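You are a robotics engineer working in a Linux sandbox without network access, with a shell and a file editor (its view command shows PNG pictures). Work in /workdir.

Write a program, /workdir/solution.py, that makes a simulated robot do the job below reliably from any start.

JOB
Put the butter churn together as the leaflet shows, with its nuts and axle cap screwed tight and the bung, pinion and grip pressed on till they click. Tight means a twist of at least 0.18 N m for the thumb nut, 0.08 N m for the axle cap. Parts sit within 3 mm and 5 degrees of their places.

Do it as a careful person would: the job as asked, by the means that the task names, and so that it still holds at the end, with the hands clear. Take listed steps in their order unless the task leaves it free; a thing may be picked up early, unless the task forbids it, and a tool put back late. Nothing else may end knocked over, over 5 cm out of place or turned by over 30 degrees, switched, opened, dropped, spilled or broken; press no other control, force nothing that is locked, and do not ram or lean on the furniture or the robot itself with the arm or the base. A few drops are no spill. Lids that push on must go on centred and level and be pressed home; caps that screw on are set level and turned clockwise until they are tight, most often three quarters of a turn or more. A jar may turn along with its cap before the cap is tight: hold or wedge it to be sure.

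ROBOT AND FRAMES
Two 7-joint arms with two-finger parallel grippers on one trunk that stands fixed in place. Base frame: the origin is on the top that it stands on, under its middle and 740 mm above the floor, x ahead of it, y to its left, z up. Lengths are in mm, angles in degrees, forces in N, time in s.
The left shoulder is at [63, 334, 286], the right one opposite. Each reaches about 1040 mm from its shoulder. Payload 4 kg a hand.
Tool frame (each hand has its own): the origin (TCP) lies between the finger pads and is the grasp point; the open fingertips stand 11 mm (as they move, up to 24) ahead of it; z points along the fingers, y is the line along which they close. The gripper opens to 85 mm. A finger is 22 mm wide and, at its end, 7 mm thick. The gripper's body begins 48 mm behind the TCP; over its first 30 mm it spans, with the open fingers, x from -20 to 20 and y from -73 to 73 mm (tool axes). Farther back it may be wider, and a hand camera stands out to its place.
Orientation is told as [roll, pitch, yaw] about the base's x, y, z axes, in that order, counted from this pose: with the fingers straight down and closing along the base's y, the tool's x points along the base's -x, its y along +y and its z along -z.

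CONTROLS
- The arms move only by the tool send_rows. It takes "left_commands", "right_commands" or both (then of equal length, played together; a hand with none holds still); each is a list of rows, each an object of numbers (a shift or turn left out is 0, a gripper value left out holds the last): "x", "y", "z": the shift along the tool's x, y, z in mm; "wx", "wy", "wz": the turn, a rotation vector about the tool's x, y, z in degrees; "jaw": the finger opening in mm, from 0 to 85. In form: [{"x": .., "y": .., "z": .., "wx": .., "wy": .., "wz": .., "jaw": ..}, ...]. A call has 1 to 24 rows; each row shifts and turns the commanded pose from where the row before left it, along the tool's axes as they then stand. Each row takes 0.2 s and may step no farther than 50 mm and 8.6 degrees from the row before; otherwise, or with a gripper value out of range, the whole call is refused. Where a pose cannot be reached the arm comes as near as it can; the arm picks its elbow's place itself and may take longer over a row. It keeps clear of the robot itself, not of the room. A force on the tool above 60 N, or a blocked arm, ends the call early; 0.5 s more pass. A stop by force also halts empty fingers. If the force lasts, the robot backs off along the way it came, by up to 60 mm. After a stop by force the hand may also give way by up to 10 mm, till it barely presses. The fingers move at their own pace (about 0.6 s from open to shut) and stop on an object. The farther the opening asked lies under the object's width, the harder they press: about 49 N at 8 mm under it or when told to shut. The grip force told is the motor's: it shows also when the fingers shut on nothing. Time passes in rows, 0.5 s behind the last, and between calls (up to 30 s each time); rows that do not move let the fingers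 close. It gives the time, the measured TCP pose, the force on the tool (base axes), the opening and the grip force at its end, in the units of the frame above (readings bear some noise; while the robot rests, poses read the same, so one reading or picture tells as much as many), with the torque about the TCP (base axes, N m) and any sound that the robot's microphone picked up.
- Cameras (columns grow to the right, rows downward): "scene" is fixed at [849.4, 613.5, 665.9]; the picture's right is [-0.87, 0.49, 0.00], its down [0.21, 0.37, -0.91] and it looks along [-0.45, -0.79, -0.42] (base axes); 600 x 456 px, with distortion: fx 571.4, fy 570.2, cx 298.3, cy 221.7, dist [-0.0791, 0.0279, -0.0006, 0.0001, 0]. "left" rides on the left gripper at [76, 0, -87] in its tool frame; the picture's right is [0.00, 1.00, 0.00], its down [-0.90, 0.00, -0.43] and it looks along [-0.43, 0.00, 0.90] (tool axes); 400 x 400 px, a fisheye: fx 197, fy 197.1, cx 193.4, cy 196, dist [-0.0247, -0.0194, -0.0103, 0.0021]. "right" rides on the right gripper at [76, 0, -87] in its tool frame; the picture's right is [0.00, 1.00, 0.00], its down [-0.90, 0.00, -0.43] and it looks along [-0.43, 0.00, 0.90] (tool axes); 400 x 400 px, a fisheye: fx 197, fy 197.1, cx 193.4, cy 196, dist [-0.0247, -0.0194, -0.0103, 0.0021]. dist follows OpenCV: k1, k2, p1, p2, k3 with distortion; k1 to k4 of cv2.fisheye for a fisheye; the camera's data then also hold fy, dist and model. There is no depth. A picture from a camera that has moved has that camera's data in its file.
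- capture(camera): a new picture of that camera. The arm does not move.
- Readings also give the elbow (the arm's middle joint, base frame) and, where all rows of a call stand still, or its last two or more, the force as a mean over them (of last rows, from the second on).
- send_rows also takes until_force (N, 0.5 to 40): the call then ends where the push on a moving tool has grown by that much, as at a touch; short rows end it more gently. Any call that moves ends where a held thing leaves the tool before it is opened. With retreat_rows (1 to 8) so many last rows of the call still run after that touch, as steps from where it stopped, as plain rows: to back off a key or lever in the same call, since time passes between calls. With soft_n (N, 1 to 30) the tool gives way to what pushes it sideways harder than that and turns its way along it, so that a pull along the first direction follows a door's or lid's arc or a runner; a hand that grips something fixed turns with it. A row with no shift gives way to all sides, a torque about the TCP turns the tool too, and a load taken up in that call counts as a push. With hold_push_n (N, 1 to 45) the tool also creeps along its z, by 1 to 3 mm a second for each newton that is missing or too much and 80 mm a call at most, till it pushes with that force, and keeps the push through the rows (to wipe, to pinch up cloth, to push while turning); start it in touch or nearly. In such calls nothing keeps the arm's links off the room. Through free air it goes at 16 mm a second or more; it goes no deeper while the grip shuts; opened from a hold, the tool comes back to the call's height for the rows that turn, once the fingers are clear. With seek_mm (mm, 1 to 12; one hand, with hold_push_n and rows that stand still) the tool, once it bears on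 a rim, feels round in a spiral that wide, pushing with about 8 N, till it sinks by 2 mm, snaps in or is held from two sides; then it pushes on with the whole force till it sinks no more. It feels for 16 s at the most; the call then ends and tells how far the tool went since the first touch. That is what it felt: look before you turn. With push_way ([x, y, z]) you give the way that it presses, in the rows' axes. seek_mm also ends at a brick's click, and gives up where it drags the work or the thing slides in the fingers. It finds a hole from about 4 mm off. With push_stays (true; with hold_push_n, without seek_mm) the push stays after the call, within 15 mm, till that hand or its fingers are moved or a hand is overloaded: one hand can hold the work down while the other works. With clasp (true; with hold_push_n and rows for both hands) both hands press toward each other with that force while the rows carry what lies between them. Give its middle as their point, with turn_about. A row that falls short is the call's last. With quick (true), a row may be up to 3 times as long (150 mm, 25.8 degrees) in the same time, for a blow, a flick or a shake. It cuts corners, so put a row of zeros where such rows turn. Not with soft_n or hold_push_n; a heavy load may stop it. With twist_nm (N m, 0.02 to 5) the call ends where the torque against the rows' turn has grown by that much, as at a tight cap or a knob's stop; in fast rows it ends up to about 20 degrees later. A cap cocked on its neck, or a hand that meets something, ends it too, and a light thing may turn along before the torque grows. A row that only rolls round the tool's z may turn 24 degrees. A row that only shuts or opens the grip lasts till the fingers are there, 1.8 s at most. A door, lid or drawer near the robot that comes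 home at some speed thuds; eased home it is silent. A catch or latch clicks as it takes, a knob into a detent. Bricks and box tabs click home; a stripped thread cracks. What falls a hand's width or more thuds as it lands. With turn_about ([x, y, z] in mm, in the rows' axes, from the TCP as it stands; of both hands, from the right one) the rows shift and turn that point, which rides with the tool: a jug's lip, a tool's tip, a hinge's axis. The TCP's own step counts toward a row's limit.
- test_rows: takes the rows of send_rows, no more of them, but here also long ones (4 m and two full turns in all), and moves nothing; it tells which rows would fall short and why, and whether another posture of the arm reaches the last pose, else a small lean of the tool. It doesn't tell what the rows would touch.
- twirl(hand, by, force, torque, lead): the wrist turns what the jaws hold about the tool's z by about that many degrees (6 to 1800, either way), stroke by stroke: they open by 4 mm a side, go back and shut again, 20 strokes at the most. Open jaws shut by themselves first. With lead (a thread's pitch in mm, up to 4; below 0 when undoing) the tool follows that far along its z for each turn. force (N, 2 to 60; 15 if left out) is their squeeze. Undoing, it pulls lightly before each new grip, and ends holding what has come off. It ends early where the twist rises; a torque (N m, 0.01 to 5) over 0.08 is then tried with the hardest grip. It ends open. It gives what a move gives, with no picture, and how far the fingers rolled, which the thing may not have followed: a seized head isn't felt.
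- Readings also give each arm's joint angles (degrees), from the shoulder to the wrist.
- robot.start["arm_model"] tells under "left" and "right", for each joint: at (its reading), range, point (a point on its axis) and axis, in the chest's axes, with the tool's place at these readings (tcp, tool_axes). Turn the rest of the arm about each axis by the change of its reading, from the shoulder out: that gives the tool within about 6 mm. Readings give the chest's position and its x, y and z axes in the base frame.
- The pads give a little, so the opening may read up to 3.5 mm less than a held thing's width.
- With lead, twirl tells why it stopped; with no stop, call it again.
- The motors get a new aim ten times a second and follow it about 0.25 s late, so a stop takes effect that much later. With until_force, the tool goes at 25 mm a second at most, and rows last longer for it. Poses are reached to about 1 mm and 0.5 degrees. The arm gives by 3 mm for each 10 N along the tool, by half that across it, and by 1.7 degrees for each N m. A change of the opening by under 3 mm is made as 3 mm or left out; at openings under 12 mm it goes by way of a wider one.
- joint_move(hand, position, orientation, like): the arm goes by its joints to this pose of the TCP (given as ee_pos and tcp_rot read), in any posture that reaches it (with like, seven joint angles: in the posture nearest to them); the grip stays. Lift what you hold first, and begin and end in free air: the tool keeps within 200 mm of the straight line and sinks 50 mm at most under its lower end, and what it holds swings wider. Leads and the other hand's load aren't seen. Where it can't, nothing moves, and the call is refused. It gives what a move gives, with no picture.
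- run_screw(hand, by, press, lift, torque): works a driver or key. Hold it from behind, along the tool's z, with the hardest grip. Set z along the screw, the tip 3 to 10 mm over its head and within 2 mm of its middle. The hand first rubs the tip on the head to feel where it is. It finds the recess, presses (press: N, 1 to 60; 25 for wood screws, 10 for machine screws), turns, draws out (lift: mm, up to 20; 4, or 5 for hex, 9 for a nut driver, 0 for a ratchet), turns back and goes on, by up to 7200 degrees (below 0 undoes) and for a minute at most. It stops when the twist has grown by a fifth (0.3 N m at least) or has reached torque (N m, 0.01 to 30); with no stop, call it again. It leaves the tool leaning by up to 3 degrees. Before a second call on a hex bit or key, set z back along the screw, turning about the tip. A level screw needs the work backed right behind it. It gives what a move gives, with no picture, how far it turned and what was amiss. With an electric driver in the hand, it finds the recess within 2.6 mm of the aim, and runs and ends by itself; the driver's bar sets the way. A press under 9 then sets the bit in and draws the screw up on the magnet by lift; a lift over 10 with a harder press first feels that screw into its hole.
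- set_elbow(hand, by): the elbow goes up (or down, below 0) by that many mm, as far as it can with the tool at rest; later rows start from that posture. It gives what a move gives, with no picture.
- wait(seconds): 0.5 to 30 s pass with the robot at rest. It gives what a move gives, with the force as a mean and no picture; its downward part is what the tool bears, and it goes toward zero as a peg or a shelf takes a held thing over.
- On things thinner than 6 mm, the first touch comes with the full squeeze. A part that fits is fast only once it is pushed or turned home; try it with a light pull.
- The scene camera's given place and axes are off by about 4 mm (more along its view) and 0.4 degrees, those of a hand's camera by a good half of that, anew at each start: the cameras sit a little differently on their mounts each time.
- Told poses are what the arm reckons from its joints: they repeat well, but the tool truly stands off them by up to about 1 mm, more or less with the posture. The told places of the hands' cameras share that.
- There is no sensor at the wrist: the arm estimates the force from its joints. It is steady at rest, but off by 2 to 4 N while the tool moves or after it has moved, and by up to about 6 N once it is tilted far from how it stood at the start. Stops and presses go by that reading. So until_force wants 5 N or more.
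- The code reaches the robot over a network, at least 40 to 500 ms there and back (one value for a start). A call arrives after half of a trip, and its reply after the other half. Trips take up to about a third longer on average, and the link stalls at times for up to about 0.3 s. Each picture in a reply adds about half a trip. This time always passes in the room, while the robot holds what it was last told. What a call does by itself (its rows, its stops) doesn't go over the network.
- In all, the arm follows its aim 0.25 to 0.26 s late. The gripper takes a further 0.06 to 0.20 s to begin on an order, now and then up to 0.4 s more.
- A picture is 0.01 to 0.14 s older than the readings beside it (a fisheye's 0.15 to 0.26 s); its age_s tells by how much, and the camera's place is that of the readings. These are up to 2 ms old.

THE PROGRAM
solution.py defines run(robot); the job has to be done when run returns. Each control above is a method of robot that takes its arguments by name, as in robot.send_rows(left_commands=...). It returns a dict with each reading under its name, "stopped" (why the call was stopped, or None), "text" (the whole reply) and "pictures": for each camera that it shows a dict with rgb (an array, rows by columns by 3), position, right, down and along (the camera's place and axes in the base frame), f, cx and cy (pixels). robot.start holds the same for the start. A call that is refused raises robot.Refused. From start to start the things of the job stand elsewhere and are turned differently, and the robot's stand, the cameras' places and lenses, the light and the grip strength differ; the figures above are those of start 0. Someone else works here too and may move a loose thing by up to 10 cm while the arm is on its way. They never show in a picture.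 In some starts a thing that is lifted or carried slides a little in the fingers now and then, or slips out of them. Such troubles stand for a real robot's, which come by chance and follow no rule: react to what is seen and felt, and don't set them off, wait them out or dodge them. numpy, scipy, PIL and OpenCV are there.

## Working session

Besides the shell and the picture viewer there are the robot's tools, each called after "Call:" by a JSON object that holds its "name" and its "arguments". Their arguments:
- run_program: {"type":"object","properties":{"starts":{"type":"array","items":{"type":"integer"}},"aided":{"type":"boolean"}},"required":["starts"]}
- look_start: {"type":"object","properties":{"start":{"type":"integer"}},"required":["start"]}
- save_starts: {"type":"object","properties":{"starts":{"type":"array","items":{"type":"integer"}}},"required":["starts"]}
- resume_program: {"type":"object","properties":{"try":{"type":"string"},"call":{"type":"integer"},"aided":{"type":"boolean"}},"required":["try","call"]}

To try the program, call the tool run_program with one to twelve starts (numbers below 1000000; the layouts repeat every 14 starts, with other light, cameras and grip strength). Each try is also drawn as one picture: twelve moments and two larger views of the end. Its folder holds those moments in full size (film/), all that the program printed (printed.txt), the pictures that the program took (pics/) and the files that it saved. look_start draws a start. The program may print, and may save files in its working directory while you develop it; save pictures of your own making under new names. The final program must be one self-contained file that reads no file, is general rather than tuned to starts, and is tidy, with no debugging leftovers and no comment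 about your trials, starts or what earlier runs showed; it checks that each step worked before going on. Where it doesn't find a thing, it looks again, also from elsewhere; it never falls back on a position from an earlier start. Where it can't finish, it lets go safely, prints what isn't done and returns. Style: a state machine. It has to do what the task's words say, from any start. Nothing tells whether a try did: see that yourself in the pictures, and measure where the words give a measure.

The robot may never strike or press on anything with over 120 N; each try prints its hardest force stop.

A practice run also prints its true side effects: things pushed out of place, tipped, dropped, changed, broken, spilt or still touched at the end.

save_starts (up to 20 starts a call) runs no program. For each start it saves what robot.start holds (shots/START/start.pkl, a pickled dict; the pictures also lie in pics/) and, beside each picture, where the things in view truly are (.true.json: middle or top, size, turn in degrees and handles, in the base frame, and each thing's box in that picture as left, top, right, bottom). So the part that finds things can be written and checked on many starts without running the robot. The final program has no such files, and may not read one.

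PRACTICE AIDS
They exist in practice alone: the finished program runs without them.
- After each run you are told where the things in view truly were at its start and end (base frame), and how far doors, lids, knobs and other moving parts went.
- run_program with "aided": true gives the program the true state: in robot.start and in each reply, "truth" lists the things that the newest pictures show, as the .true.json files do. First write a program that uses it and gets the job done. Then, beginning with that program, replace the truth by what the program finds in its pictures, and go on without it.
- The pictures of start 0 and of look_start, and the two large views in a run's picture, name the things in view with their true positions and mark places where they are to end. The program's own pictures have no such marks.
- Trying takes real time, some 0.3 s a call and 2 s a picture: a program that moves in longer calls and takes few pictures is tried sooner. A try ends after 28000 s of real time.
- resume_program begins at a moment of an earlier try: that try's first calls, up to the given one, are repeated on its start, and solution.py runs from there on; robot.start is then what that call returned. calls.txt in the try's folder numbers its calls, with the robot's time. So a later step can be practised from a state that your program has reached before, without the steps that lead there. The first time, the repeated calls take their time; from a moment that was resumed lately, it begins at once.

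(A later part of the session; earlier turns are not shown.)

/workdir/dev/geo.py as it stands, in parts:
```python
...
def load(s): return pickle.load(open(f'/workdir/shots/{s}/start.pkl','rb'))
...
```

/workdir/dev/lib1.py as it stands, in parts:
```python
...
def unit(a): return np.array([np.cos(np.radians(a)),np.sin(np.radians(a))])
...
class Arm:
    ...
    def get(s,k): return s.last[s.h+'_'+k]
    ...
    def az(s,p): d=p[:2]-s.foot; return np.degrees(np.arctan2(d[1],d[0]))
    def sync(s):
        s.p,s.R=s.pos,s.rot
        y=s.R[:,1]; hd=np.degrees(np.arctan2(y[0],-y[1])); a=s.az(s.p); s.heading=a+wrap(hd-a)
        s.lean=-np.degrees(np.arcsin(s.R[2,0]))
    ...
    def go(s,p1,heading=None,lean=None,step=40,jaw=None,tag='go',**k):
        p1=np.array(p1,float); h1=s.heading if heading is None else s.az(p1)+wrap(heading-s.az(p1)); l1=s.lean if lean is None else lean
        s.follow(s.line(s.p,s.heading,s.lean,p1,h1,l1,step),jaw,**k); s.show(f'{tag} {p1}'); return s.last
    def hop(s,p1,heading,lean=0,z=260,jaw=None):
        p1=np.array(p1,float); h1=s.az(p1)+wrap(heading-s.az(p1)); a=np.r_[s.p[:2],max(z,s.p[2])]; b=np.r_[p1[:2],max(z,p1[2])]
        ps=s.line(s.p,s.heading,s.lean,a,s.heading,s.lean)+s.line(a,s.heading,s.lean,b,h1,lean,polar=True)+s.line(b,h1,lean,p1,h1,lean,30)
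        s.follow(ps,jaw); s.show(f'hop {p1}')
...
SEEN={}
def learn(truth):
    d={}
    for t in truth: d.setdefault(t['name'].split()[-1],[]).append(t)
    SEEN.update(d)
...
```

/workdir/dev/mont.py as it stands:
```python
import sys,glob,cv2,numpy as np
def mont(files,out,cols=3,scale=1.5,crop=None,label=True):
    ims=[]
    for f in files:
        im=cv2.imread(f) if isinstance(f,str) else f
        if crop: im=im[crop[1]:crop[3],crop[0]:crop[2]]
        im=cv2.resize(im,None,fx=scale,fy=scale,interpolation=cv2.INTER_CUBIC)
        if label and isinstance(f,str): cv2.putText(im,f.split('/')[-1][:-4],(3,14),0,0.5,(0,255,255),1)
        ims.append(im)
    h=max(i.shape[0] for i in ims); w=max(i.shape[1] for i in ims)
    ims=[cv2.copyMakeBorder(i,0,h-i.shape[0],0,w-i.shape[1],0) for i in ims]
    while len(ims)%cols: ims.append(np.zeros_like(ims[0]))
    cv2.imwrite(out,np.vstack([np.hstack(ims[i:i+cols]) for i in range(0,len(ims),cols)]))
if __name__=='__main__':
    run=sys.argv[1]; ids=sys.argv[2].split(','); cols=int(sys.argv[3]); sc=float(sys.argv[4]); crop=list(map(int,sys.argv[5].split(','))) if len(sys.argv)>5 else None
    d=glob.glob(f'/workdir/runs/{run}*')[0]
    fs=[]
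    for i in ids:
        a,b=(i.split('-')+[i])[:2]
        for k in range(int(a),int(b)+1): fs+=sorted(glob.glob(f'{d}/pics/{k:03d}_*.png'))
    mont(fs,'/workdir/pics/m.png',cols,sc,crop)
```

```bash
cd /workdir; python3 - <<'E'
import sys,json; sys.path.insert(0,'dev')
from geo import *
for i in range(14):
    s=load(i); print(i,s['left_ee_pos'],s['left_tcp_rot'],s['right_ee_pos'],s['right_tcp_rot'],s['left_joint angles'][6],s['right_joint angles'][6])
names=set()
for i in range(14):
    for c in ('scene','left','right'):
        for t in json.load(open(f'shots/{i}/pics/000_{c}.true.json'))['things']: names.add((t['name'],tuple(t['size']) if i==7 else None))
print(sorted({n for n,_ in names}))
E
grep -n settled runs/01[0-4]*/log.txt | cut -c1-150 | head -50
```

```text
0 [537.5, -82.9, 310.0] [0.1, -0.1, 0.0] [416.9, -516.0, 280.4] [0.0, 0.0, 0.0] 135.4 -141.6
1 [452.7, -81.0, 327.4] [0.0, 0.0, 0.0] [407.2, -632.3, 281.4] [0.0, 0.0, 0.0] 137.3 -135.5
2 [543.4, -3.3, 302.4] [0.0, 0.0, -0.1] [437.6, -572.9, 299.5] [0.0, 0.0, 0.0] 142.9 -138.0
3 [544.0, -1.0, 304.5] [0.0, -0.1, 0.0] [380.1, -498.4, 307.9] [0.0, 0.0, 0.0] 140.1 -146.2
4 [371.6, -56.6, 256.9] [0.0, 0.0, -0.1] [429.8, -558.9, 351.8] [-0.1, 0.1, 0.1] 130.6 -137.3
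5 [541.9, -41.6, 312.5] [0.1, 0.0, 0.1] [378.8, -499.8, 336.9] [0.0, 0.0, 0.0] 137.8 -146.9
6 [542.8, -31.3, 343.5] [0.1, 0.0, 0.1] [61.6, -676.4, 355.2] [-0.1, 0.0, 0.0] 139.2 -89.5
7 [376.1, -2.3, 352.6] [0.0, 0.0, 0.0] [373.3, -504.4, 345.9] [0.0, 0.0, -0.1] 134.9 -146.5
8 [542.7, -33.0, 342.9] [0.0, 0.0, 0.0] [167.5, -663.0, 347.5] [0.0, 0.0, -0.1] 141.0 -105.9
9 [542.4, -33.5, 287.7] [0.0, -0.1, -0.1] [393.7, -487.5, 353.5] [0.1, -0.1, 0.0] 144.3 -149.0
10 [540.8, -59.8, 281.8] [0.0, -0.1, 0.0] [61.9, -676.5, 356.5] [0.0, 0.0, 0.0] 137.5 -89.4
11 [372.8, -52.0, 345.8] [0.0, 0.0, 0.0] [422.9, -463.4, 323.3] [0.0, -0.1, -0.1] 130.6 -146.3
12 [542.5, -18.9, 294.7] [0.0, 0.1, 0.0] [416.3, -626.4, 282.7] [0.0, 0.0, 0.0] 140.1 -135.7
13 [542.6, -23.2, 344.6] [0.0, 0.1, 0.0] [388.6, -560.5, 296.2] [-0.1, 0.2, 0.1] 141.7 -137.9
['axle cap', 'bearing bush', 'churn base', 'churn jar', 'churn lid', 'crank grip', 'filler bung', 'gear bridge', 'gear wheel', 'paddle dasher', 'pillar', 'pinion', 'thumb nut']
runs/010_start7/log.txt:4:   settled 1 [ 168.  -191.7  136.5] [-0.4  0.5 -0.1] [0.0, -0.1, 180.0]
runs/010_start7/log.txt:6:   settled 3 [ 168.  -191.7   91.5] [ 0.6 -0.1 -0.4] [0.0, -0.1, 180.0]
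runs/010_start7/log.txt:16:   settled 3 [ 253.6 -381.3   30. ] [ 0.   0.6 -0.5] [0.1, 0.1, 180.0]
runs/010_start7/log.txt:30:   settled 0 [  49.  -545.   206.5] [ 0.5 -0.6  0.5] [0.2, 0.0, 87.2]
runs/010_start7/log.txt:32:   settled 3 [  49.  -545.   161.5] [ 0.6  0.1 -0.1] [0.2, 0.1, 87.2]
runs/010_start7/log.txt:37:   settled 1 [ 254. -380.   50.] [-0.   0.1  0.1] [0.1, 0.0, -175.1]
runs/010_start7/log.txt:39:   settled 3 [ 254. -380.   40.] [-1.1 -0.  -0.2] [0.1, 0.0, -175.1]
runs/010_start7/log.txt:50:   settled 1 [200. -78.  81.] [-0.3  0.  -0.1] [0.0, 0.0, -178.9]
runs/010_start7/log.txt:52:   settled 3 [200. -78.  36.] [-0.2  0.4  0.3] [-0.3, 0.1, -179.0]
runs/010_start7/log.txt:58:   settled 1 [ 255. -381.  192.] [-0.2 -0.9 -0.3] [-0.2, 0.1, -174.9]
runs/010_start7/log.txt:60:   settled 3 [ 255. -381.  182.] [0.6 0.1 0.6] [-0.2, 0.0, -174.9]
runs/011_start7/log.txt:4:   settled 1 [ 111.  -601.   105.3] [-0.4 -0.6  0.3] [0.0, -7.8, -153.2]
runs/011_start7/log.txt:6:   settled 3 [ 111.  -601.    45.3] [-0.9  0.3  0.3] [-0.1, -7.8, -153.1]
runs/011_start7/log.txt:11:   settled 0 [ 286.9 -378.2  150. ] [ 0.9 -0.3  0.4] [0.1, -8.1, -175.0]
runs/011_start7/log.txt:13:   settled 0 [ 286.9 -378.2  140. ] [ 0.3 -0.1  0.1] [0.1, -8.1, -175.0]
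runs/011_start7/log.txt:28:   settled 1 [ 107.4 -694.4  184.1] [-0.4 -0.4 -0.2] [-0.1, -11.8, 97.7]
runs/011_start7/log.txt:30:   settled 1 [ 107.4 -694.4  139.1] [ 0.1  0.4 -0.1] [-0.1, -11.9, 97.7]
runs/011_start7/log.txt:35:   settled 1 [ 189.8 -386.8  210. ] [-0.4  0.   0.6] [0.3, -12.0, -174.9]
runs/011_start7/log.txt:37:   settled 0 [ 189.8 -386.8  200. ] [-0.3  0.1  0.2] [0.3, -12.0, -174.9]
runs/011_start7/log.txt:46:   settled 3 [  83.  -645.   184.5] [-0.1 -0.4 -0.2] [-0.1, 0.0, 94.2]
runs/011_start7/log.txt:48:   settled 0 [  83.  -645.   139.5] [0.  0.  0.5] [-0.1, -0.1, 94.1]
runs/011_start7/log.txt:53:   settled 0 [ 286.  -316.2  183. ] [ 0.   0.3 -0.2] [0.0, 0.3, -174.9]
runs/011_start7/log.txt:55:   settled 3 [ 286.  -316.2  173. ] [ 0.2 -0.4  0.2] [0.0, 0.3, -174.9]
runs/011_start7/log.txt:64:   settled 0 [  60.  -599.   184.5] [ 0.9 -0.3 -0.7] [0.1, 0.0, 90.0]
runs/011_start7/log.txt:66:   settled 3 [  60.  -599.   139.5] [0.  0.4 0.6] [0.1, 0.0, 90.0]
runs/011_start7/log.txt:71:   settled 0 [ 296.8 -439.7  183. ] [-0.5  0.   0.8] [-0.1, 0.0, -175.2]
runs/011_start7/log.txt:73:   settled 0 [ 296.8 -439.7  173. ] [-0.1 -0.1 -0.1] [-0.1, -0.1, -175.2]
runs/011_start7/log.txt:82:   settled 0 [ 339.5 -642.    71. ] [0.1 0.2 0.1] [0.0, -0.1, -179.9]
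runs/011_start7/log.txt:84:   settled 3 [ 339.5 -642.    26. ] [-0.2  1.1  0. ] [0.1, -0.1, -179.9]
runs/011_start7/log.txt:89:   settled 0 [ 253.6 -381.3  210. ] [-0.7  0.4 -0.9] [-0.1, 0.1, -174.7]
runs/011_start7/log.txt:91:   settled 0 [ 253.6 -381.3  200. ] [-0.  -0.2 -0.1] [-0.1, 0.1, -174.8]
runs/012_start7/log.txt:9:   settled 0 [ 133. -648.  106.] [ 0.2  0.1 -0.6] [0.2, -0.1, -153.0]
runs/012_start7/log.txt:11:   settled 1 [ 133. -648.   46.] [-0.1 -0.1 -0.1] [0.2, -0.1, -153.0]
runs/012_start7/log.txt:17:   settled 2 [ 256. -381.  193.] [ 0.1 -0.  -0.6] [0.4, 0.3, -175.0]
runs/012_start7/log.txt:19:   settled 0 [ 256. -381.  183.] [ 0.1 -0.2 -0.4] [0.4, 0.2, -175.0]
runs/012_start7/log.txt:36:   settled 1 [ 326.  -528.    72.5] [ 0.7 -0.5  0.4] [0.1, 0.2, 143.3]
runs/012_start7/log.txt:38:   settled 0 [ 326.  -528.    27.5] [-0.1 -0.4  0.5] [0.1, 0.1, 143.3]
runs/012_start7/log.txt:43:   settled 1 [ 285. -316.  180.] [-0.4 -0.1  0.3] [-0.1, 0.2, -174.9]
runs/012_start7/log.txt:45:   settled 0 [ 285. -316.  170.] [0.3 0.  0.2] [-0.1, 0.2, -174.9]
runs/012_start7/log.txt:57:   settled 1 [ 392.  -493.    72.5] [-0.6  0.4 -0.5] [-0.4, 0.1, 153.9]
runs/012_start7/log.txt:59:   settled 3 [ 392.  -493.    27.5] [-0.5  0.7  0.3] [-0.4, 0.1, 153.9]
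runs/012_start7/log.txt:64:   settled 1 [ 295. -440.  180.] [-0.1  0.7 -0.2] [0.0, 0.3, -174.9]
runs/012_start7/log.txt:66:   settled 3 [ 295. -440.  170.] [0.  0.1 0. ] [0.0, 0.2, -174.9]
runs/013_start7/log.txt:2:   settled 2 [ 286.  -316.   181.5] [-0.2 -0.4  0.3] [0.1, 0.2, -145.1]
runs/013_start7/log.txt:27:   settled 0 [ 391. -365.   82.] [ 0.6 -0.7  0.5] [0.1, -0.2, 173.9]
runs/013_start7/log.txt:29:   settled 1 [ 391. -365.   37.] [-0.1 -0.4 -0.8] [0.1, -0.1, 173.9]
runs/013_start7/log.txt:34:   settled 2 [ 256. -381.  193.] [ 0.7  0.3 -0.1] [-0.3, 0.2, -174.9]
runs/013_start7/log.txt:36:   settled 0 [ 256. -381.  183.] [-0.1  0.4  0.3] [-0.3, 0.2, -174.9]
runs/013_start7/log.txt:56:   settled 1 [ 295. -230.   79.] [ 0.  -0.6 -0.5] [-0.1, 0.1, 179.8]
runs/013_start7/log.txt:58:   settled 0 [ 295. -230.   34.] [ 0.1 -0.3  0.4] [-0.1, -0.1, 179.8]
```

```bash
cd /workdir; cat dev/lib1.py > solution.py; cat >> solution.py <<'E'
DATA=[]
def shot(A,tag):
    r=A.r.capture(camera=A.h); learn(r['truth'])
    DATA.append(dict(tag=tag,hand=A.h,pic=r['pictures'][A.h],truth=r['truth'],pos=A.pos,rot=A.rot,w=A.get('grip_width'),q=A.get('joint angles')))
    pickle.dump(DATA,open('data.pkl','wb'))
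def run(robot):
    L=Arm(robot,'left'); R=Arm(robot,'right'); learn(robot.start.get('truth',[]))
    L.hop([330,130,330],-35,z=330); R.last=L.last; R.sync()
    def stand(A,az,r,z,rel=0,tag=''):
        A.hop(np.r_[A.foot+r*unit(az),z],az+rel,z=z); A.sync(); shot(A,tag)
    stand(R,-62,215,290,0,'survey'); stand(R,-10,215,290,-55,'survey'); stand(R,-10,215,290,0,'survey'); stand(R,-10,215,290,55,'survey'); stand(R,38,235,290,0,'survey')
    b=np.array(SEEN['base'][0]['centre'][:2])
    R.hop(np.r_[b+[10,0],225],0,z=290); R.sync(); shot(R,'base')
    def above(n,t,hd):
        c=np.array(t['centre'][:2]); z=t['foot_top_z'][1]+55
        if n in('bung','bush'): z=165
        elif np.linalg.norm(c-b)<175: z=215
        R.hop(np.r_[c,z],hd,z=250,jaw=45); R.sync(); shot(R,n)
    for n in ('lid','wheel','grip','cap','pinion','nut','bridge'):
        for t in list(SEEN.get(n,[])):
            c=np.array(t['centre']); above(n,t,R.az(c) if n!='bridge' else t['yaw']-90)
    yaw=SEEN['pillar'][0]['yaw']
    for n in ('bung','dasher'): above(n,SEEN[n][0],yaw-90 if n=='bung' else -90)
    R.hop([250,-620,330],-55,z=330); L.last=R.last; L.sync()
    for p,h in (([190,-150,280],-60),([190,-150,280],0),([190,-150,280],40)):
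        L.hop(p,h,z=280); L.sync(); shot(L,'lsurvey')
    j=np.array(SEEN['jar'][0]['centre'][:2])
    L.hop(np.r_[j+[0,46],150],0,z=200,jaw=35); L.sync(); shot(L,'jar')
    L.go(L.p+[0,0,80])
E
```

```text
(no output)
```

Call:
{"name": "run_program", "arguments": {"starts": [100,101,102,103,104,105,106,107], "aided": true}}

```text
start 100: the program ran to its end; ended at 73 s after 43 calls; force stops 0; side effects: none; picture: runs/015_start100/film.png
truly, at the start (base frame, mm): churn base middle [210.0, -395.0, 96.0], turned 90.0 degrees; churn jar middle [94.0, -204.0, 48.0], turned 63.0 degrees; paddle dasher middle [132.0, -561.0, 85.0], turned 111.0 degrees; churn lid middle [246.0, -104.0, 13.0], turned 93.0 degrees; pillar middle [55.0, -698.0, 70.0], turned 66.0 degrees; pillar middle [76.0, -650.0, 70.0], turned 66.0 degrees; pillar middle [97.0, -603.0, 70.0], turned 66.0 degrees; gear bridge middle [295.0, -607.0, 10.0], turned 79.0 degrees; bearing bush middle [104.0, -691.0, 20.0], turned 66.0 degrees; gear wheel middle [246.0, -236.0, 12.0], turned 84.0 degrees; filler bung middle [125.0, -643.0, 20.0], turned 66.0 degrees; thumb nut middle [361.0, -487.0, 7.0], turned 80.0 degrees; thumb nut middle [381.0, -416.0, 7.0], turned 91.0 degrees; pinion middle [350.0, -361.0, 12.0], turned 111.0 degrees; axle cap middle [424.0, -318.0, 10.0], turned 129.0 degrees; crank grip middle [371.0, -218.0, 20.0], turned 77.0 degrees
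truly, at the end (base frame, mm): churn base middle [210.0, -395.0, 96.0], turned 90.0 degrees; churn jar middle [94.0, -204.0, 48.0], turned 63.0 degrees; paddle dasher middle [132.0, -561.0, 85.0], turned 111.0 degrees; churn lid middle [190.0, -74.0, 13.0], turned 93.0 degrees; pillar middle [55.0, -698.0, 70.0], turned 66.0 degrees; pillar middle [76.0, -650.0, 70.0], turned 66.0 degrees; pillar middle [97.0, -603.0, 70.0], turned 66.0 degrees; gear bridge middle [295.0, -607.0, 10.0], turned 79.0 degrees; bearing bush middle [104.0, -691.0, 20.0], turned 66.0 degrees; gear wheel middle [246.0, -236.0, 12.0], turned 84.0 degrees; filler bung middle [125.0, -643.0, 20.0], turned 66.0 degrees; thumb nut middle [361.0, -487.0, 7.0], turned 80.0 degrees; thumb nut middle [381.0, -416.0, 7.0], turned 91.0 degrees; pinion middle [350.0, -361.0, 12.0], turned 111.0 degrees; axle cap middle [424.0, -318.0, 10.0], turned 129.0 degrees; crank grip middle [371.0, -218.0, 20.0], turned 77.0 degrees

start 101: the program ran to its end; ended at 75 s after 43 calls; force stops 0; side effects: none; picture: runs/015_start101/film.png
truly, at the start (base frame, mm): churn base middle [227.0, -389.0, 96.0], turned 85.0 degrees; churn jar middle [170.0, -225.0, 48.0], turned 86.0 degrees; paddle dasher middle [53.0, -500.0, 85.0], turned 134.0 degrees; churn lid middle [185.0, -96.0, 13.0], turned 70.0 degrees; pillar middle [36.0, -656.0, 70.0], turned 89.0 degrees; pillar middle [37.0, -604.0, 70.0], turned 89.0 degrees; pillar middle [37.0, -552.0, 70.0], turned 89.0 degrees; gear bridge middle [270.0, -646.0, 10.0], turned 124.0 degrees; bearing bush middle [79.0, -630.0, 20.0], turned 89.0 degrees; gear wheel middle [295.0, -230.0, 12.0], turned 90.0 degrees; filler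 bung middle [79.0, -578.0, 20.0], turned 89.0 degrees; thumb nut middle [418.0, -383.0, 7.0], turned 67.0 degrees; thumb nut middle [387.0, -501.0, 7.0], turned 120.0 degrees; pinion middle [346.0, -320.0, 12.0], turned 88.0 degrees; axle cap middle [391.0, -247.0, 10.0], turned 70.0 degrees; crank grip middle [328.0, -111.0, 20.0], turned 125.0 degrees
truly, at the end (base frame, mm): churn base middle [227.0, -389.0, 96.0], turned 85.0 degrees; churn jar middle [170.0, -225.0, 48.0], turned 86.0 degrees; paddle dasher middle [53.0, -500.0, 85.0], turned 134.0 degrees; churn lid middle [185.0, -96.0, 13.0], turned 70.0 degrees; pillar middle [36.0, -656.0, 70.0], turned 89.0 degrees; pillar middle [37.0, -604.0, 70.0], turned 89.0 degrees; pillar middle [37.0, -552.0, 70.0], turned 89.0 degrees; gear bridge middle [270.0, -646.0, 10.0], turned 124.0 degrees; bearing bush middle [79.0, -630.0, 20.0], turned 89.0 degrees; gear wheel middle [295.0, -230.0, 12.0], turned 90.0 degrees; filler bung middle [79.0, -578.0, 20.0], turned 89.0 degrees; thumb nut middle [418.0, -383.0, 7.0], turned 67.0 degrees; thumb nut middle [387.0, -501.0, 7.0], turned 120.0 degrees; pinion middle [346.0, -320.0, 12.0], turned 88.0 degrees; axle cap middle [391.0, -247.0, 10.0], turned 70.0 degrees; crank grip middle [328.0, -111.0, 20.0], turned 125.0 degrees

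start 102: the program ran to its end; ended at 77 s after 43 calls; force stops 0; side effects: none; picture: runs/015_start102/film.png
truly, at the start (base frame, mm): churn base middle [209.0, -391.0, 96.0], turned 91.0 degrees; churn jar middle [119.0, -204.0, 48.0], turned 84.0 degrees; paddle dasher middle [54.0, -551.0, 85.0], turned 159.0 degrees; churn lid middle [283.0, -103.0, 13.0], turned 73.0 degrees; pillar middle [103.0, -700.0, 70.0], turned 114.0 degrees; pillar middle [82.0, -652.0, 70.0], turned 114.0 degrees; pillar middle [61.0, -604.0, 70.0], turned 114.0 degrees; gear bridge middle [365.0, -643.0, 10.0], turned 97.0 degrees; bearing bush middle [131.0, -659.0, 20.0], turned 114.0 degrees; gear wheel middle [258.0, -236.0, 12.0], turned 92.0 degrees; filler bung middle [110.0, -611.0, 20.0], turned 114.0 degrees; thumb nut middle [322.0, -515.0, 7.0], turned 103.0 degrees; thumb nut middle [374.0, -432.0, 7.0], turned 67.0 degrees; pinion middle [382.0, -364.0, 12.0], turned 108.0 degrees; axle cap middle [400.0, -239.0, 10.0], turned 101.0 degrees; crank grip middle [391.0, -143.0, 20.0], turned 89.0 degrees
truly, at the end (base frame, mm): churn base middle [209.0, -391.0, 96.0], turned 91.0 degrees; churn jar middle [119.0, -204.0, 48.0], turned 84.0 degrees; paddle dasher middle [54.0, -551.0, 85.0], turned 159.0 degrees; churn lid middle [283.0, -103.0, 13.0], turned 73.0 degrees; pillar middle [103.0, -700.0, 70.0], turned 114.0 degrees; pillar middle [82.0, -652.0, 70.0], turned 114.0 degrees; pillar middle [61.0, -604.0, 70.0], turned 114.0 degrees; gear bridge middle [365.0, -643.0, 10.0], turned 97.0 degrees; bearing bush middle [131.0, -659.0, 20.0], turned 114.0 degrees; gear wheel middle [258.0, -236.0, 12.0], turned 92.0 degrees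; filler bung middle [110.0, -611.0, 20.0], turned 114.0 degrees; thumb nut middle [322.0, -515.0, 7.0], turned 103.0 degrees; thumb nut middle [374.0, -432.0, 7.0], turned 67.0 degrees; pinion middle [382.0, -364.0, 12.0], turned 108.0 degrees; axle cap middle [400.0, -239.0, 10.0], turned 101.0 degrees; crank grip middle [391.0, -143.0, 20.0], turned 89.0 degrees

start 103: the program ran to its end; ended at 79 s after 43 calls; force stops 0; side effects: none; picture: runs/015_start103/film.png
truly, at the start (base frame, mm): churn base middle [210.0, -395.0, 96.0], turned 90.0 degrees; churn jar middle [81.0, -206.0, 48.0], turned 87.0 degrees; paddle dasher middle [109.0, -558.0, 85.0], turned 122.0 degrees; churn lid middle [215.0, -98.0, 13.0], turned 100.0 degrees; pillar middle [61.0, -707.0, 70.0], turned 77.0 degrees; pillar middle [72.0, -656.0, 70.0], turned 77.0 degrees; pillar middle [83.0, -605.0, 70.0], turned 77.0 degrees; gear bridge middle [262.0, -644.0, 10.0], turned 95.0 degrees; bearing bush middle [107.0, -690.0, 20.0], turned 77.0 degrees; gear wheel middle [288.0, -234.0, 12.0], turned 93.0 degrees; filler bung middle [119.0, -640.0, 20.0], turned 77.0 degrees; thumb nut middle [322.0, -525.0, 7.0], turned 87.0 degrees; thumb nut middle [326.0, -356.0, 7.0], turned 64.0 degrees; pinion middle [427.0, -414.0, 12.0], turned 83.0 degrees; axle cap middle [417.0, -327.0, 10.0], turned 103.0 degrees; crank grip middle [369.0, -252.0, 20.0], turned 78.0 degrees
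truly, at the end (base frame, mm): churn base middle [210.0, -395.0, 96.0], turned 90.0 degrees; churn jar middle [81.0, -206.0, 48.0], turned 87.0 degrees; paddle dasher middle [109.0, -558.0, 85.0], turned 122.0 degrees; churn lid middle [215.0, -98.0, 13.0], turned 100.0 degrees; pillar middle [61.0, -707.0, 70.0], turned 77.0 degrees; pillar middle [72.0, -656.0, 70.0], turned 77.0 degrees; pillar middle [83.0, -605.0, 70.0], turned 77.0 degrees; gear bridge middle [262.0, -644.0, 10.0], turned 95.0 degrees; bearing bush middle [107.0, -690.0, 20.0], turned 77.0 degrees; gear wheel middle [288.0, -234.0, 12.0], turned 93.0 degrees; filler bung middle [119.0, -640.0, 20.0], turned 77.0 degrees; thumb nut middle [322.0, -525.0, 7.0], turned 87.0 degrees; thumb nut middle [326.0, -356.0, 7.0], turned 64.0 degrees; pinion middle [427.0, -414.0, 12.0], turned 83.0 degrees; axle cap middle [417.0, -327.0, 10.0], turned 103.0 degrees; crank grip middle [369.0, -252.0, 20.0], turned 78.0 degrees

start 104: the program ran to its end; ended at 80 s after 43 calls; force stops 0; side effects: none; picture: runs/015_start104/film.png
truly, at the start (base frame, mm): churn base middle [203.0, -387.0, 96.0], turned 94.0 degrees; churn jar middle [79.0, -207.0, 48.0], turned 91.0 degrees; paddle dasher middle [112.0, -563.0, 85.0], turned 136.0 degrees; churn lid middle [175.0, -83.0, 13.0], turned 82.0 degrees; pillar middle [99.0, -719.0, 70.0], turned 91.0 degrees; pillar middle [98.0, -667.0, 70.0], turned 91.0 degrees; pillar middle [98.0, -615.0, 70.0], turned 91.0 degrees; gear bridge middle [287.0, -650.0, 10.0], turned 66.0 degrees; bearing bush middle [141.0, -692.0, 20.0], turned 91.0 degrees; gear wheel middle [295.0, -230.0, 12.0], turned 90.0 degrees; filler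 bung middle [140.0, -640.0, 20.0], turned 91.0 degrees; thumb nut middle [407.0, -475.0, 7.0], turned 120.0 degrees; thumb nut middle [237.0, -512.0, 7.0], turned 98.0 degrees; pinion middle [369.0, -356.0, 12.0], turned 86.0 degrees; axle cap middle [431.0, -306.0, 10.0], turned 87.0 degrees; crank grip middle [435.0, -234.0, 20.0], turned 100.0 degrees
truly, at the end (base frame, mm): churn base middle [203.0, -387.0, 96.0], turned 94.0 degrees; churn jar middle [79.0, -207.0, 48.0], turned 91.0 degrees; paddle dasher middle [112.0, -563.0, 85.0], turned 136.0 degrees; churn lid middle [175.0, -83.0, 13.0], turned 82.0 degrees; pillar middle [99.0, -719.0, 70.0], turned 91.0 degrees; pillar middle [98.0, -667.0, 70.0], turned 91.0 degrees; pillar middle [98.0, -615.0, 70.0], turned 91.0 degrees; gear bridge middle [287.0, -650.0, 10.0], turned 66.0 degrees; bearing bush middle [141.0, -692.0, 20.0], turned 91.0 degrees; gear wheel middle [295.0, -230.0, 12.0], turned 90.0 degrees; filler bung middle [140.0, -640.0, 20.0], turned 91.0 degrees; thumb nut middle [407.0, -475.0, 7.0], turned 120.0 degrees; thumb nut middle [237.0, -512.0, 7.0], turned 98.0 degrees; pinion middle [369.0, -356.0, 12.0], turned 86.0 degrees; axle cap middle [431.0, -306.0, 10.0], turned 87.0 degrees; crank grip middle [435.0, -234.0, 20.0], turned 100.0 degrees

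start 105: the program ran to its end; ended at 87 s after 43 calls; force stops 0; side effects: none; picture: runs/015_start105/film.png
truly, at the start (base frame, mm): churn base middle [211.0, -386.0, 96.0], turned 94.0 degrees; churn jar middle [92.0, -205.0, 48.0], turned 95.0 degrees; paddle dasher middle [49.0, -546.0, 85.0], turned 162.0 degrees; churn lid middle [200.0, -78.0, 13.0], turned 91.0 degrees; pillar middle [107.0, -691.0, 70.0], turned 117.0 degrees; pillar middle [83.0, -645.0, 70.0], turned 117.0 degrees; pillar middle [60.0, -599.0, 70.0], turned 117.0 degrees; gear bridge middle [356.0, -642.0, 10.0], turned 89.0 degrees; bearing bush middle [133.0, -649.0, 20.0], turned 117.0 degrees; gear wheel middle [295.0, -230.0, 12.0], turned 90.0 degrees; filler bung middle [109.0, -602.0, 20.0], turned 117.0 degrees; thumb nut middle [326.0, -528.0, 7.0], turned 80.0 degrees; thumb nut middle [392.0, -493.0, 7.0], turned 99.0 degrees; pinion middle [391.0, -365.0, 12.0], turned 104.0 degrees; axle cap middle [404.0, -239.0, 10.0], turned 88.0 degrees; crank grip middle [375.0, -183.0, 20.0], turned 93.0 degrees
truly, at the end (base frame, mm): churn base middle [211.0, -386.0, 96.0], turned 94.0 degrees; churn jar middle [92.0, -205.0, 48.0], turned 95.0 degrees; paddle dasher middle [49.0, -546.0, 85.0], turned 162.0 degrees; churn lid middle [200.0, -78.0, 13.0], turned 91.0 degrees; pillar middle [107.0, -691.0, 70.0], turned 117.0 degrees; pillar middle [83.0, -645.0, 70.0], turned 117.0 degrees; pillar middle [60.0, -599.0, 70.0], turned 117.0 degrees; gear bridge middle [356.0, -642.0, 10.0], turned 89.0 degrees; bearing bush middle [133.0, -649.0, 20.0], turned 117.0 degrees; gear wheel middle [295.0, -230.0, 12.0], turned 90.0 degrees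; filler bung middle [109.0, -602.0, 20.0], turned 117.0 degrees; thumb nut middle [326.0, -528.0, 7.0], turned 80.0 degrees; thumb nut middle [392.0, -493.0, 7.0], turned 99.0 degrees; pinion middle [391.0, -365.0, 12.0], turned 104.0 degrees; axle cap middle [404.0, -239.0, 10.0], turned 88.0 degrees; crank grip middle [375.0, -183.0, 20.0], turned 93.0 degrees

start 106: the program ran to its end; ended at 78 s after 43 calls; force stops 0; side effects: none; picture: runs/015_start106/film.png
truly, at the start (base frame, mm): churn base middle [210.0, -345.0, 96.0], turned 90.0 degrees; churn jar middle [83.0, -178.0, 48.0], turned 67.0 degrees; paddle dasher middle [142.0, -494.0, 85.0], turned 142.0 degrees; churn lid middle [153.0, -41.0, 13.0], turned 98.0 degrees; pillar middle [145.0, -650.0, 70.0], turned 97.0 degrees; pillar middle [139.0, -599.0, 70.0], turned 97.0 degrees; pillar middle [133.0, -547.0, 70.0], turned 97.0 degrees; gear bridge middle [298.0, -611.0, 10.0], turned 82.0 degrees; bearing bush middle [184.0, -620.0, 20.0], turned 97.0 degrees; gear wheel middle [275.0, -187.0, 12.0], turned 93.0 degrees; filler bung middle [178.0, -568.0, 20.0], turned 97.0 degrees; thumb nut middle [323.0, -477.0, 7.0], turned 95.0 degrees; thumb nut middle [336.0, -287.0, 7.0], turned 58.0 degrees; pinion middle [400.0, -279.0, 12.0], turned 111.0 degrees; axle cap middle [378.0, -225.0, 10.0], turned 85.0 degrees; crank grip middle [307.0, -68.0, 20.0], turned 56.0 degrees
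truly, at the end (base frame, mm): churn base middle [210.0, -345.0, 96.0], turned 90.0 degrees; churn jar middle [83.0, -178.0, 48.0], turned 67.0 degrees; paddle dasher middle [142.0, -494.0, 85.0], turned 142.0 degrees; churn lid middle [153.0, -41.0, 13.0], turned 98.0 degrees; pillar middle [145.0, -650.0, 70.0], turned 97.0 degrees; pillar middle [139.0, -599.0, 70.0], turned 97.0 degrees; pillar middle [133.0, -547.0, 70.0], turned 97.0 degrees; gear bridge middle [298.0, -611.0, 10.0], turned 82.0 degrees; bearing bush middle [184.0, -620.0, 20.0], turned 97.0 degrees; gear wheel middle [275.0, -187.0, 12.0], turned 93.0 degrees; filler bung middle [178.0, -568.0, 20.0], turned 97.0 degrees; thumb nut middle [323.0, -477.0, 7.0], turned 95.0 degrees; thumb nut middle [336.0, -287.0, 7.0], turned 58.0 degrees; pinion middle [400.0, -279.0, 12.0], turned 111.0 degrees; axle cap middle [378.0, -225.0, 10.0], turned 85.0 degrees; crank grip middle [307.0, -68.0, 20.0], turned 56.0 degrees

start 107: the program ran to its end; ended at 77 s after 43 calls; force stops 0; side effects: none; picture: runs/015_start107/film.png
truly, at the start (base frame, mm): churn base middle [210.0, -395.0, 96.0], turned 90.0 degrees; churn jar middle [83.0, -196.0, 48.0], turned 72.0 degrees; paddle dasher middle [102.0, -560.0, 85.0], turned 124.0 degrees; churn lid middle [261.0, -102.0, 13.0], turned 108.0 degrees; pillar middle [59.0, -711.0, 70.0], turned 79.0 degrees; pillar middle [69.0, -659.0, 70.0], turned 79.0 degrees; pillar middle [78.0, -608.0, 70.0], turned 79.0 degrees; gear bridge middle [303.0, -646.0, 10.0], turned 89.0 degrees; bearing bush middle [105.0, -693.0, 20.0], turned 79.0 degrees; gear wheel middle [300.0, -240.0, 12.0], turned 89.0 degrees; filler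 bung middle [115.0, -642.0, 20.0], turned 79.0 degrees; thumb nut middle [239.0, -524.0, 7.0], turned 125.0 degrees; thumb nut middle [350.0, -413.0, 7.0], turned 57.0 degrees; pinion middle [332.0, -330.0, 12.0], turned 90.0 degrees; axle cap middle [386.0, -268.0, 10.0], turned 125.0 degrees; crank grip middle [382.0, -177.0, 20.0], turned 86.0 degrees
truly, at the end (base frame, mm): churn base middle [210.0, -395.0, 96.0], turned 90.0 degrees; churn jar middle [83.0, -196.0, 48.0], turned 72.0 degrees; paddle dasher middle [102.0, -560.0, 85.0], turned 124.0 degrees; churn lid middle [261.0, -102.0, 13.0], turned 108.0 degrees; pillar middle [59.0, -711.0, 70.0], turned 79.0 degrees; pillar middle [69.0, -659.0, 70.0], turned 79.0 degrees; pillar middle [78.0, -608.0, 70.0], turned 79.0 degrees; gear bridge middle [303.0, -646.0, 10.0], turned 89.0 degrees; bearing bush middle [105.0, -693.0, 20.0], turned 79.0 degrees; gear wheel middle [300.0, -240.0, 12.0], turned 89.0 degrees; filler bung middle [115.0, -642.0, 20.0], turned 79.0 degrees; thumb nut middle [239.0, -524.0, 7.0], turned 125.0 degrees; thumb nut middle [350.0, -413.0, 7.0], turned 57.0 degrees; pinion middle [332.0, -330.0, 12.0], turned 90.0 degrees; axle cap middle [386.0, -268.0, 10.0], turned 125.0 degrees; crank grip middle [382.0, -177.0, 20.0], turned 86.0 degrees
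```

```bash
cd /workdir; ls -l --time-style=full-iso runs/015*/data.pkl | awk '{print $7,$9}'; cat > dev/data.py <<'E'
import pickle,glob,numpy as np,cv2,sys
sys.path.insert(0,'/workdir/dev')
from mont import mont
def data(run,start): return pickle.load(open(glob.glob(f'/workdir/runs/{run}_start{start}/data.pkl')[0],'rb'))
def truth(d):
    o={}
    for t in d['truth']: o.setdefault(t['name'].split()[-1],[]).append(t)
    return o
def show(ims,cols=4,scale=1.0,out='/workdir/pics/m.png'): mont([np.ascontiguousarray(i[:,:,::-1]) for i in ims],out,cols,scale)
E
python3 - <<'E'
import sys; sys.path.insert(0,'/workdir/dev')
from data import *
ims=[]
for s in range(100,108):
    D=data('015',s); ims+=[D[2]['pic']['rgb'],D[4]['pic']['rgb'],[d for d in D if d['tag']=='lsurvey'][1]['pic']['rgb']]
show(ims,6,0.85)
E
```

```text
01:40:44.331649228 runs/015_start100/data.pkl
01:40:39.895649066 runs/015_start101/data.pkl
01:40:44.579649237 runs/015_start102/data.pkl
01:40:45.891649285 runs/015_start103/data.pkl
01:40:29.655648692 runs/015_start104/data.pkl
01:40:32.867648809 runs/015_start105/data.pkl
01:40:28.711648657 runs/015_start106/data.pkl
01:40:25.391648536 runs/015_start107/data.pkl
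```

View /workdir/pics/m.png

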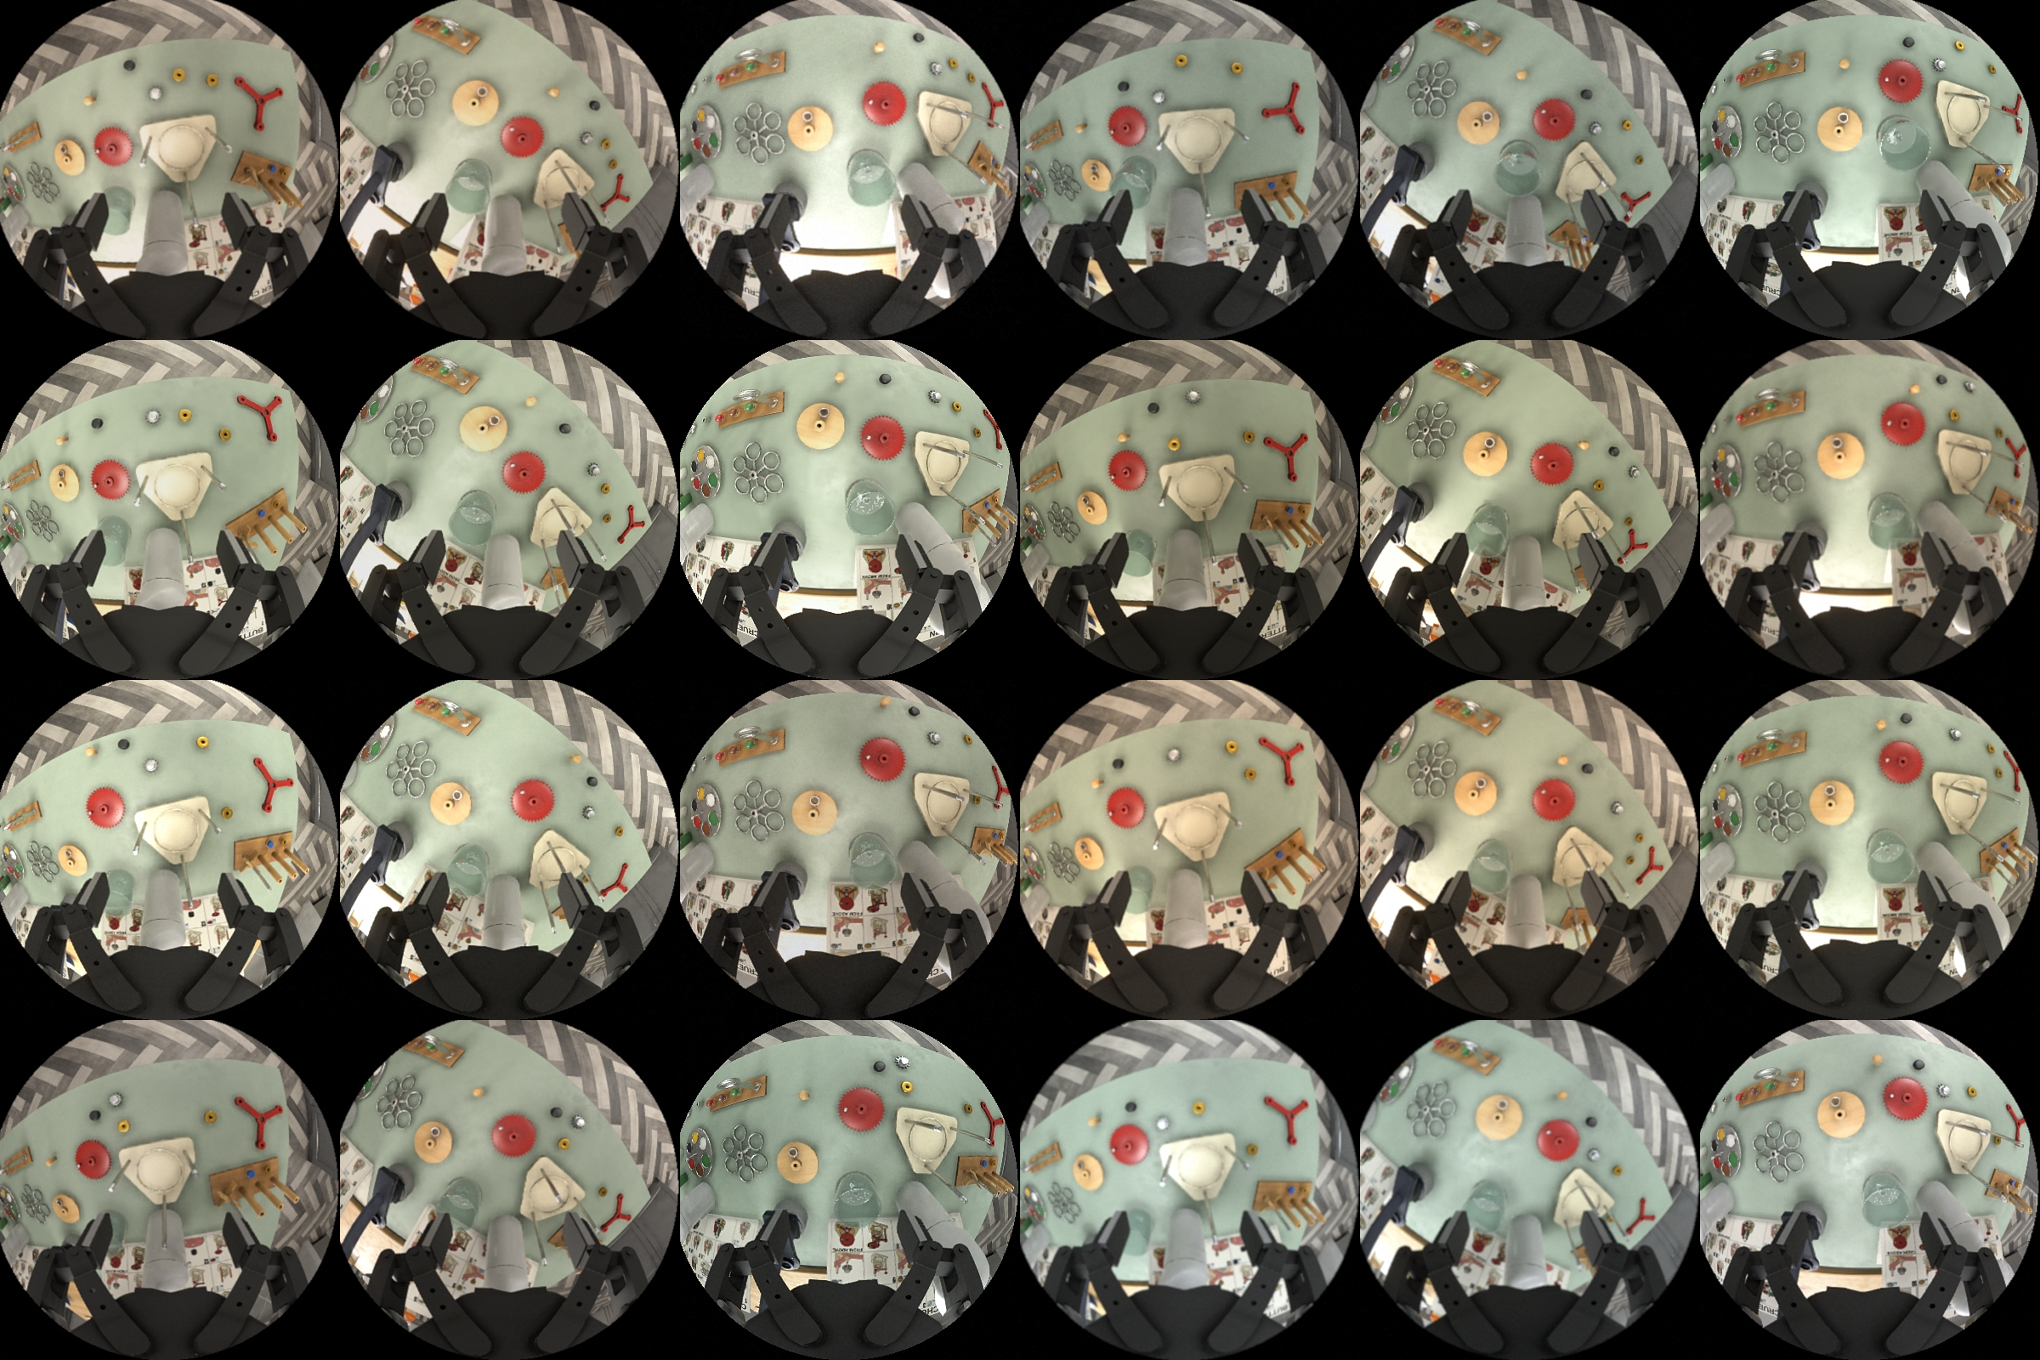

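```bash
cd /workdir; python3 - <<'E'
import sys,glob; sys.path.insert(0,'/workdir/dev')
from data import *
def c(run,i,x,y,h):
    im=cv2.imread(glob.glob(f'runs/{run}*/pics/{i:03d}_*.png')[0])[:,:,::-1]
    im=cv2.copyMakeBorder(im,100,100,100,100,0)[y-h+100:y+h+100,x-h+100:x+h+100]
    return cv2.resize(im,(400,400),interpolation=cv2.INTER_CUBIC)
ims=[c('005',19,192,155,70),c('005',27,195,152,70),c('005',31,195,165,35),c('005',35,195,165,60),c('005',38,190,205,62),
c('005',46,200,170,55),c('005',44,190,140,110),c('005',52,195,130,90),c('005',48,190,150,90),c('005',13,192,172,70),
c('012',402,195,180,130),c('013',523,215,215,110),c('013',544,195,210,60),c('011',317,193,205,60),c('010',276,193,230,80)]
show(ims,5,1)
E
```

```text
(no output)
```

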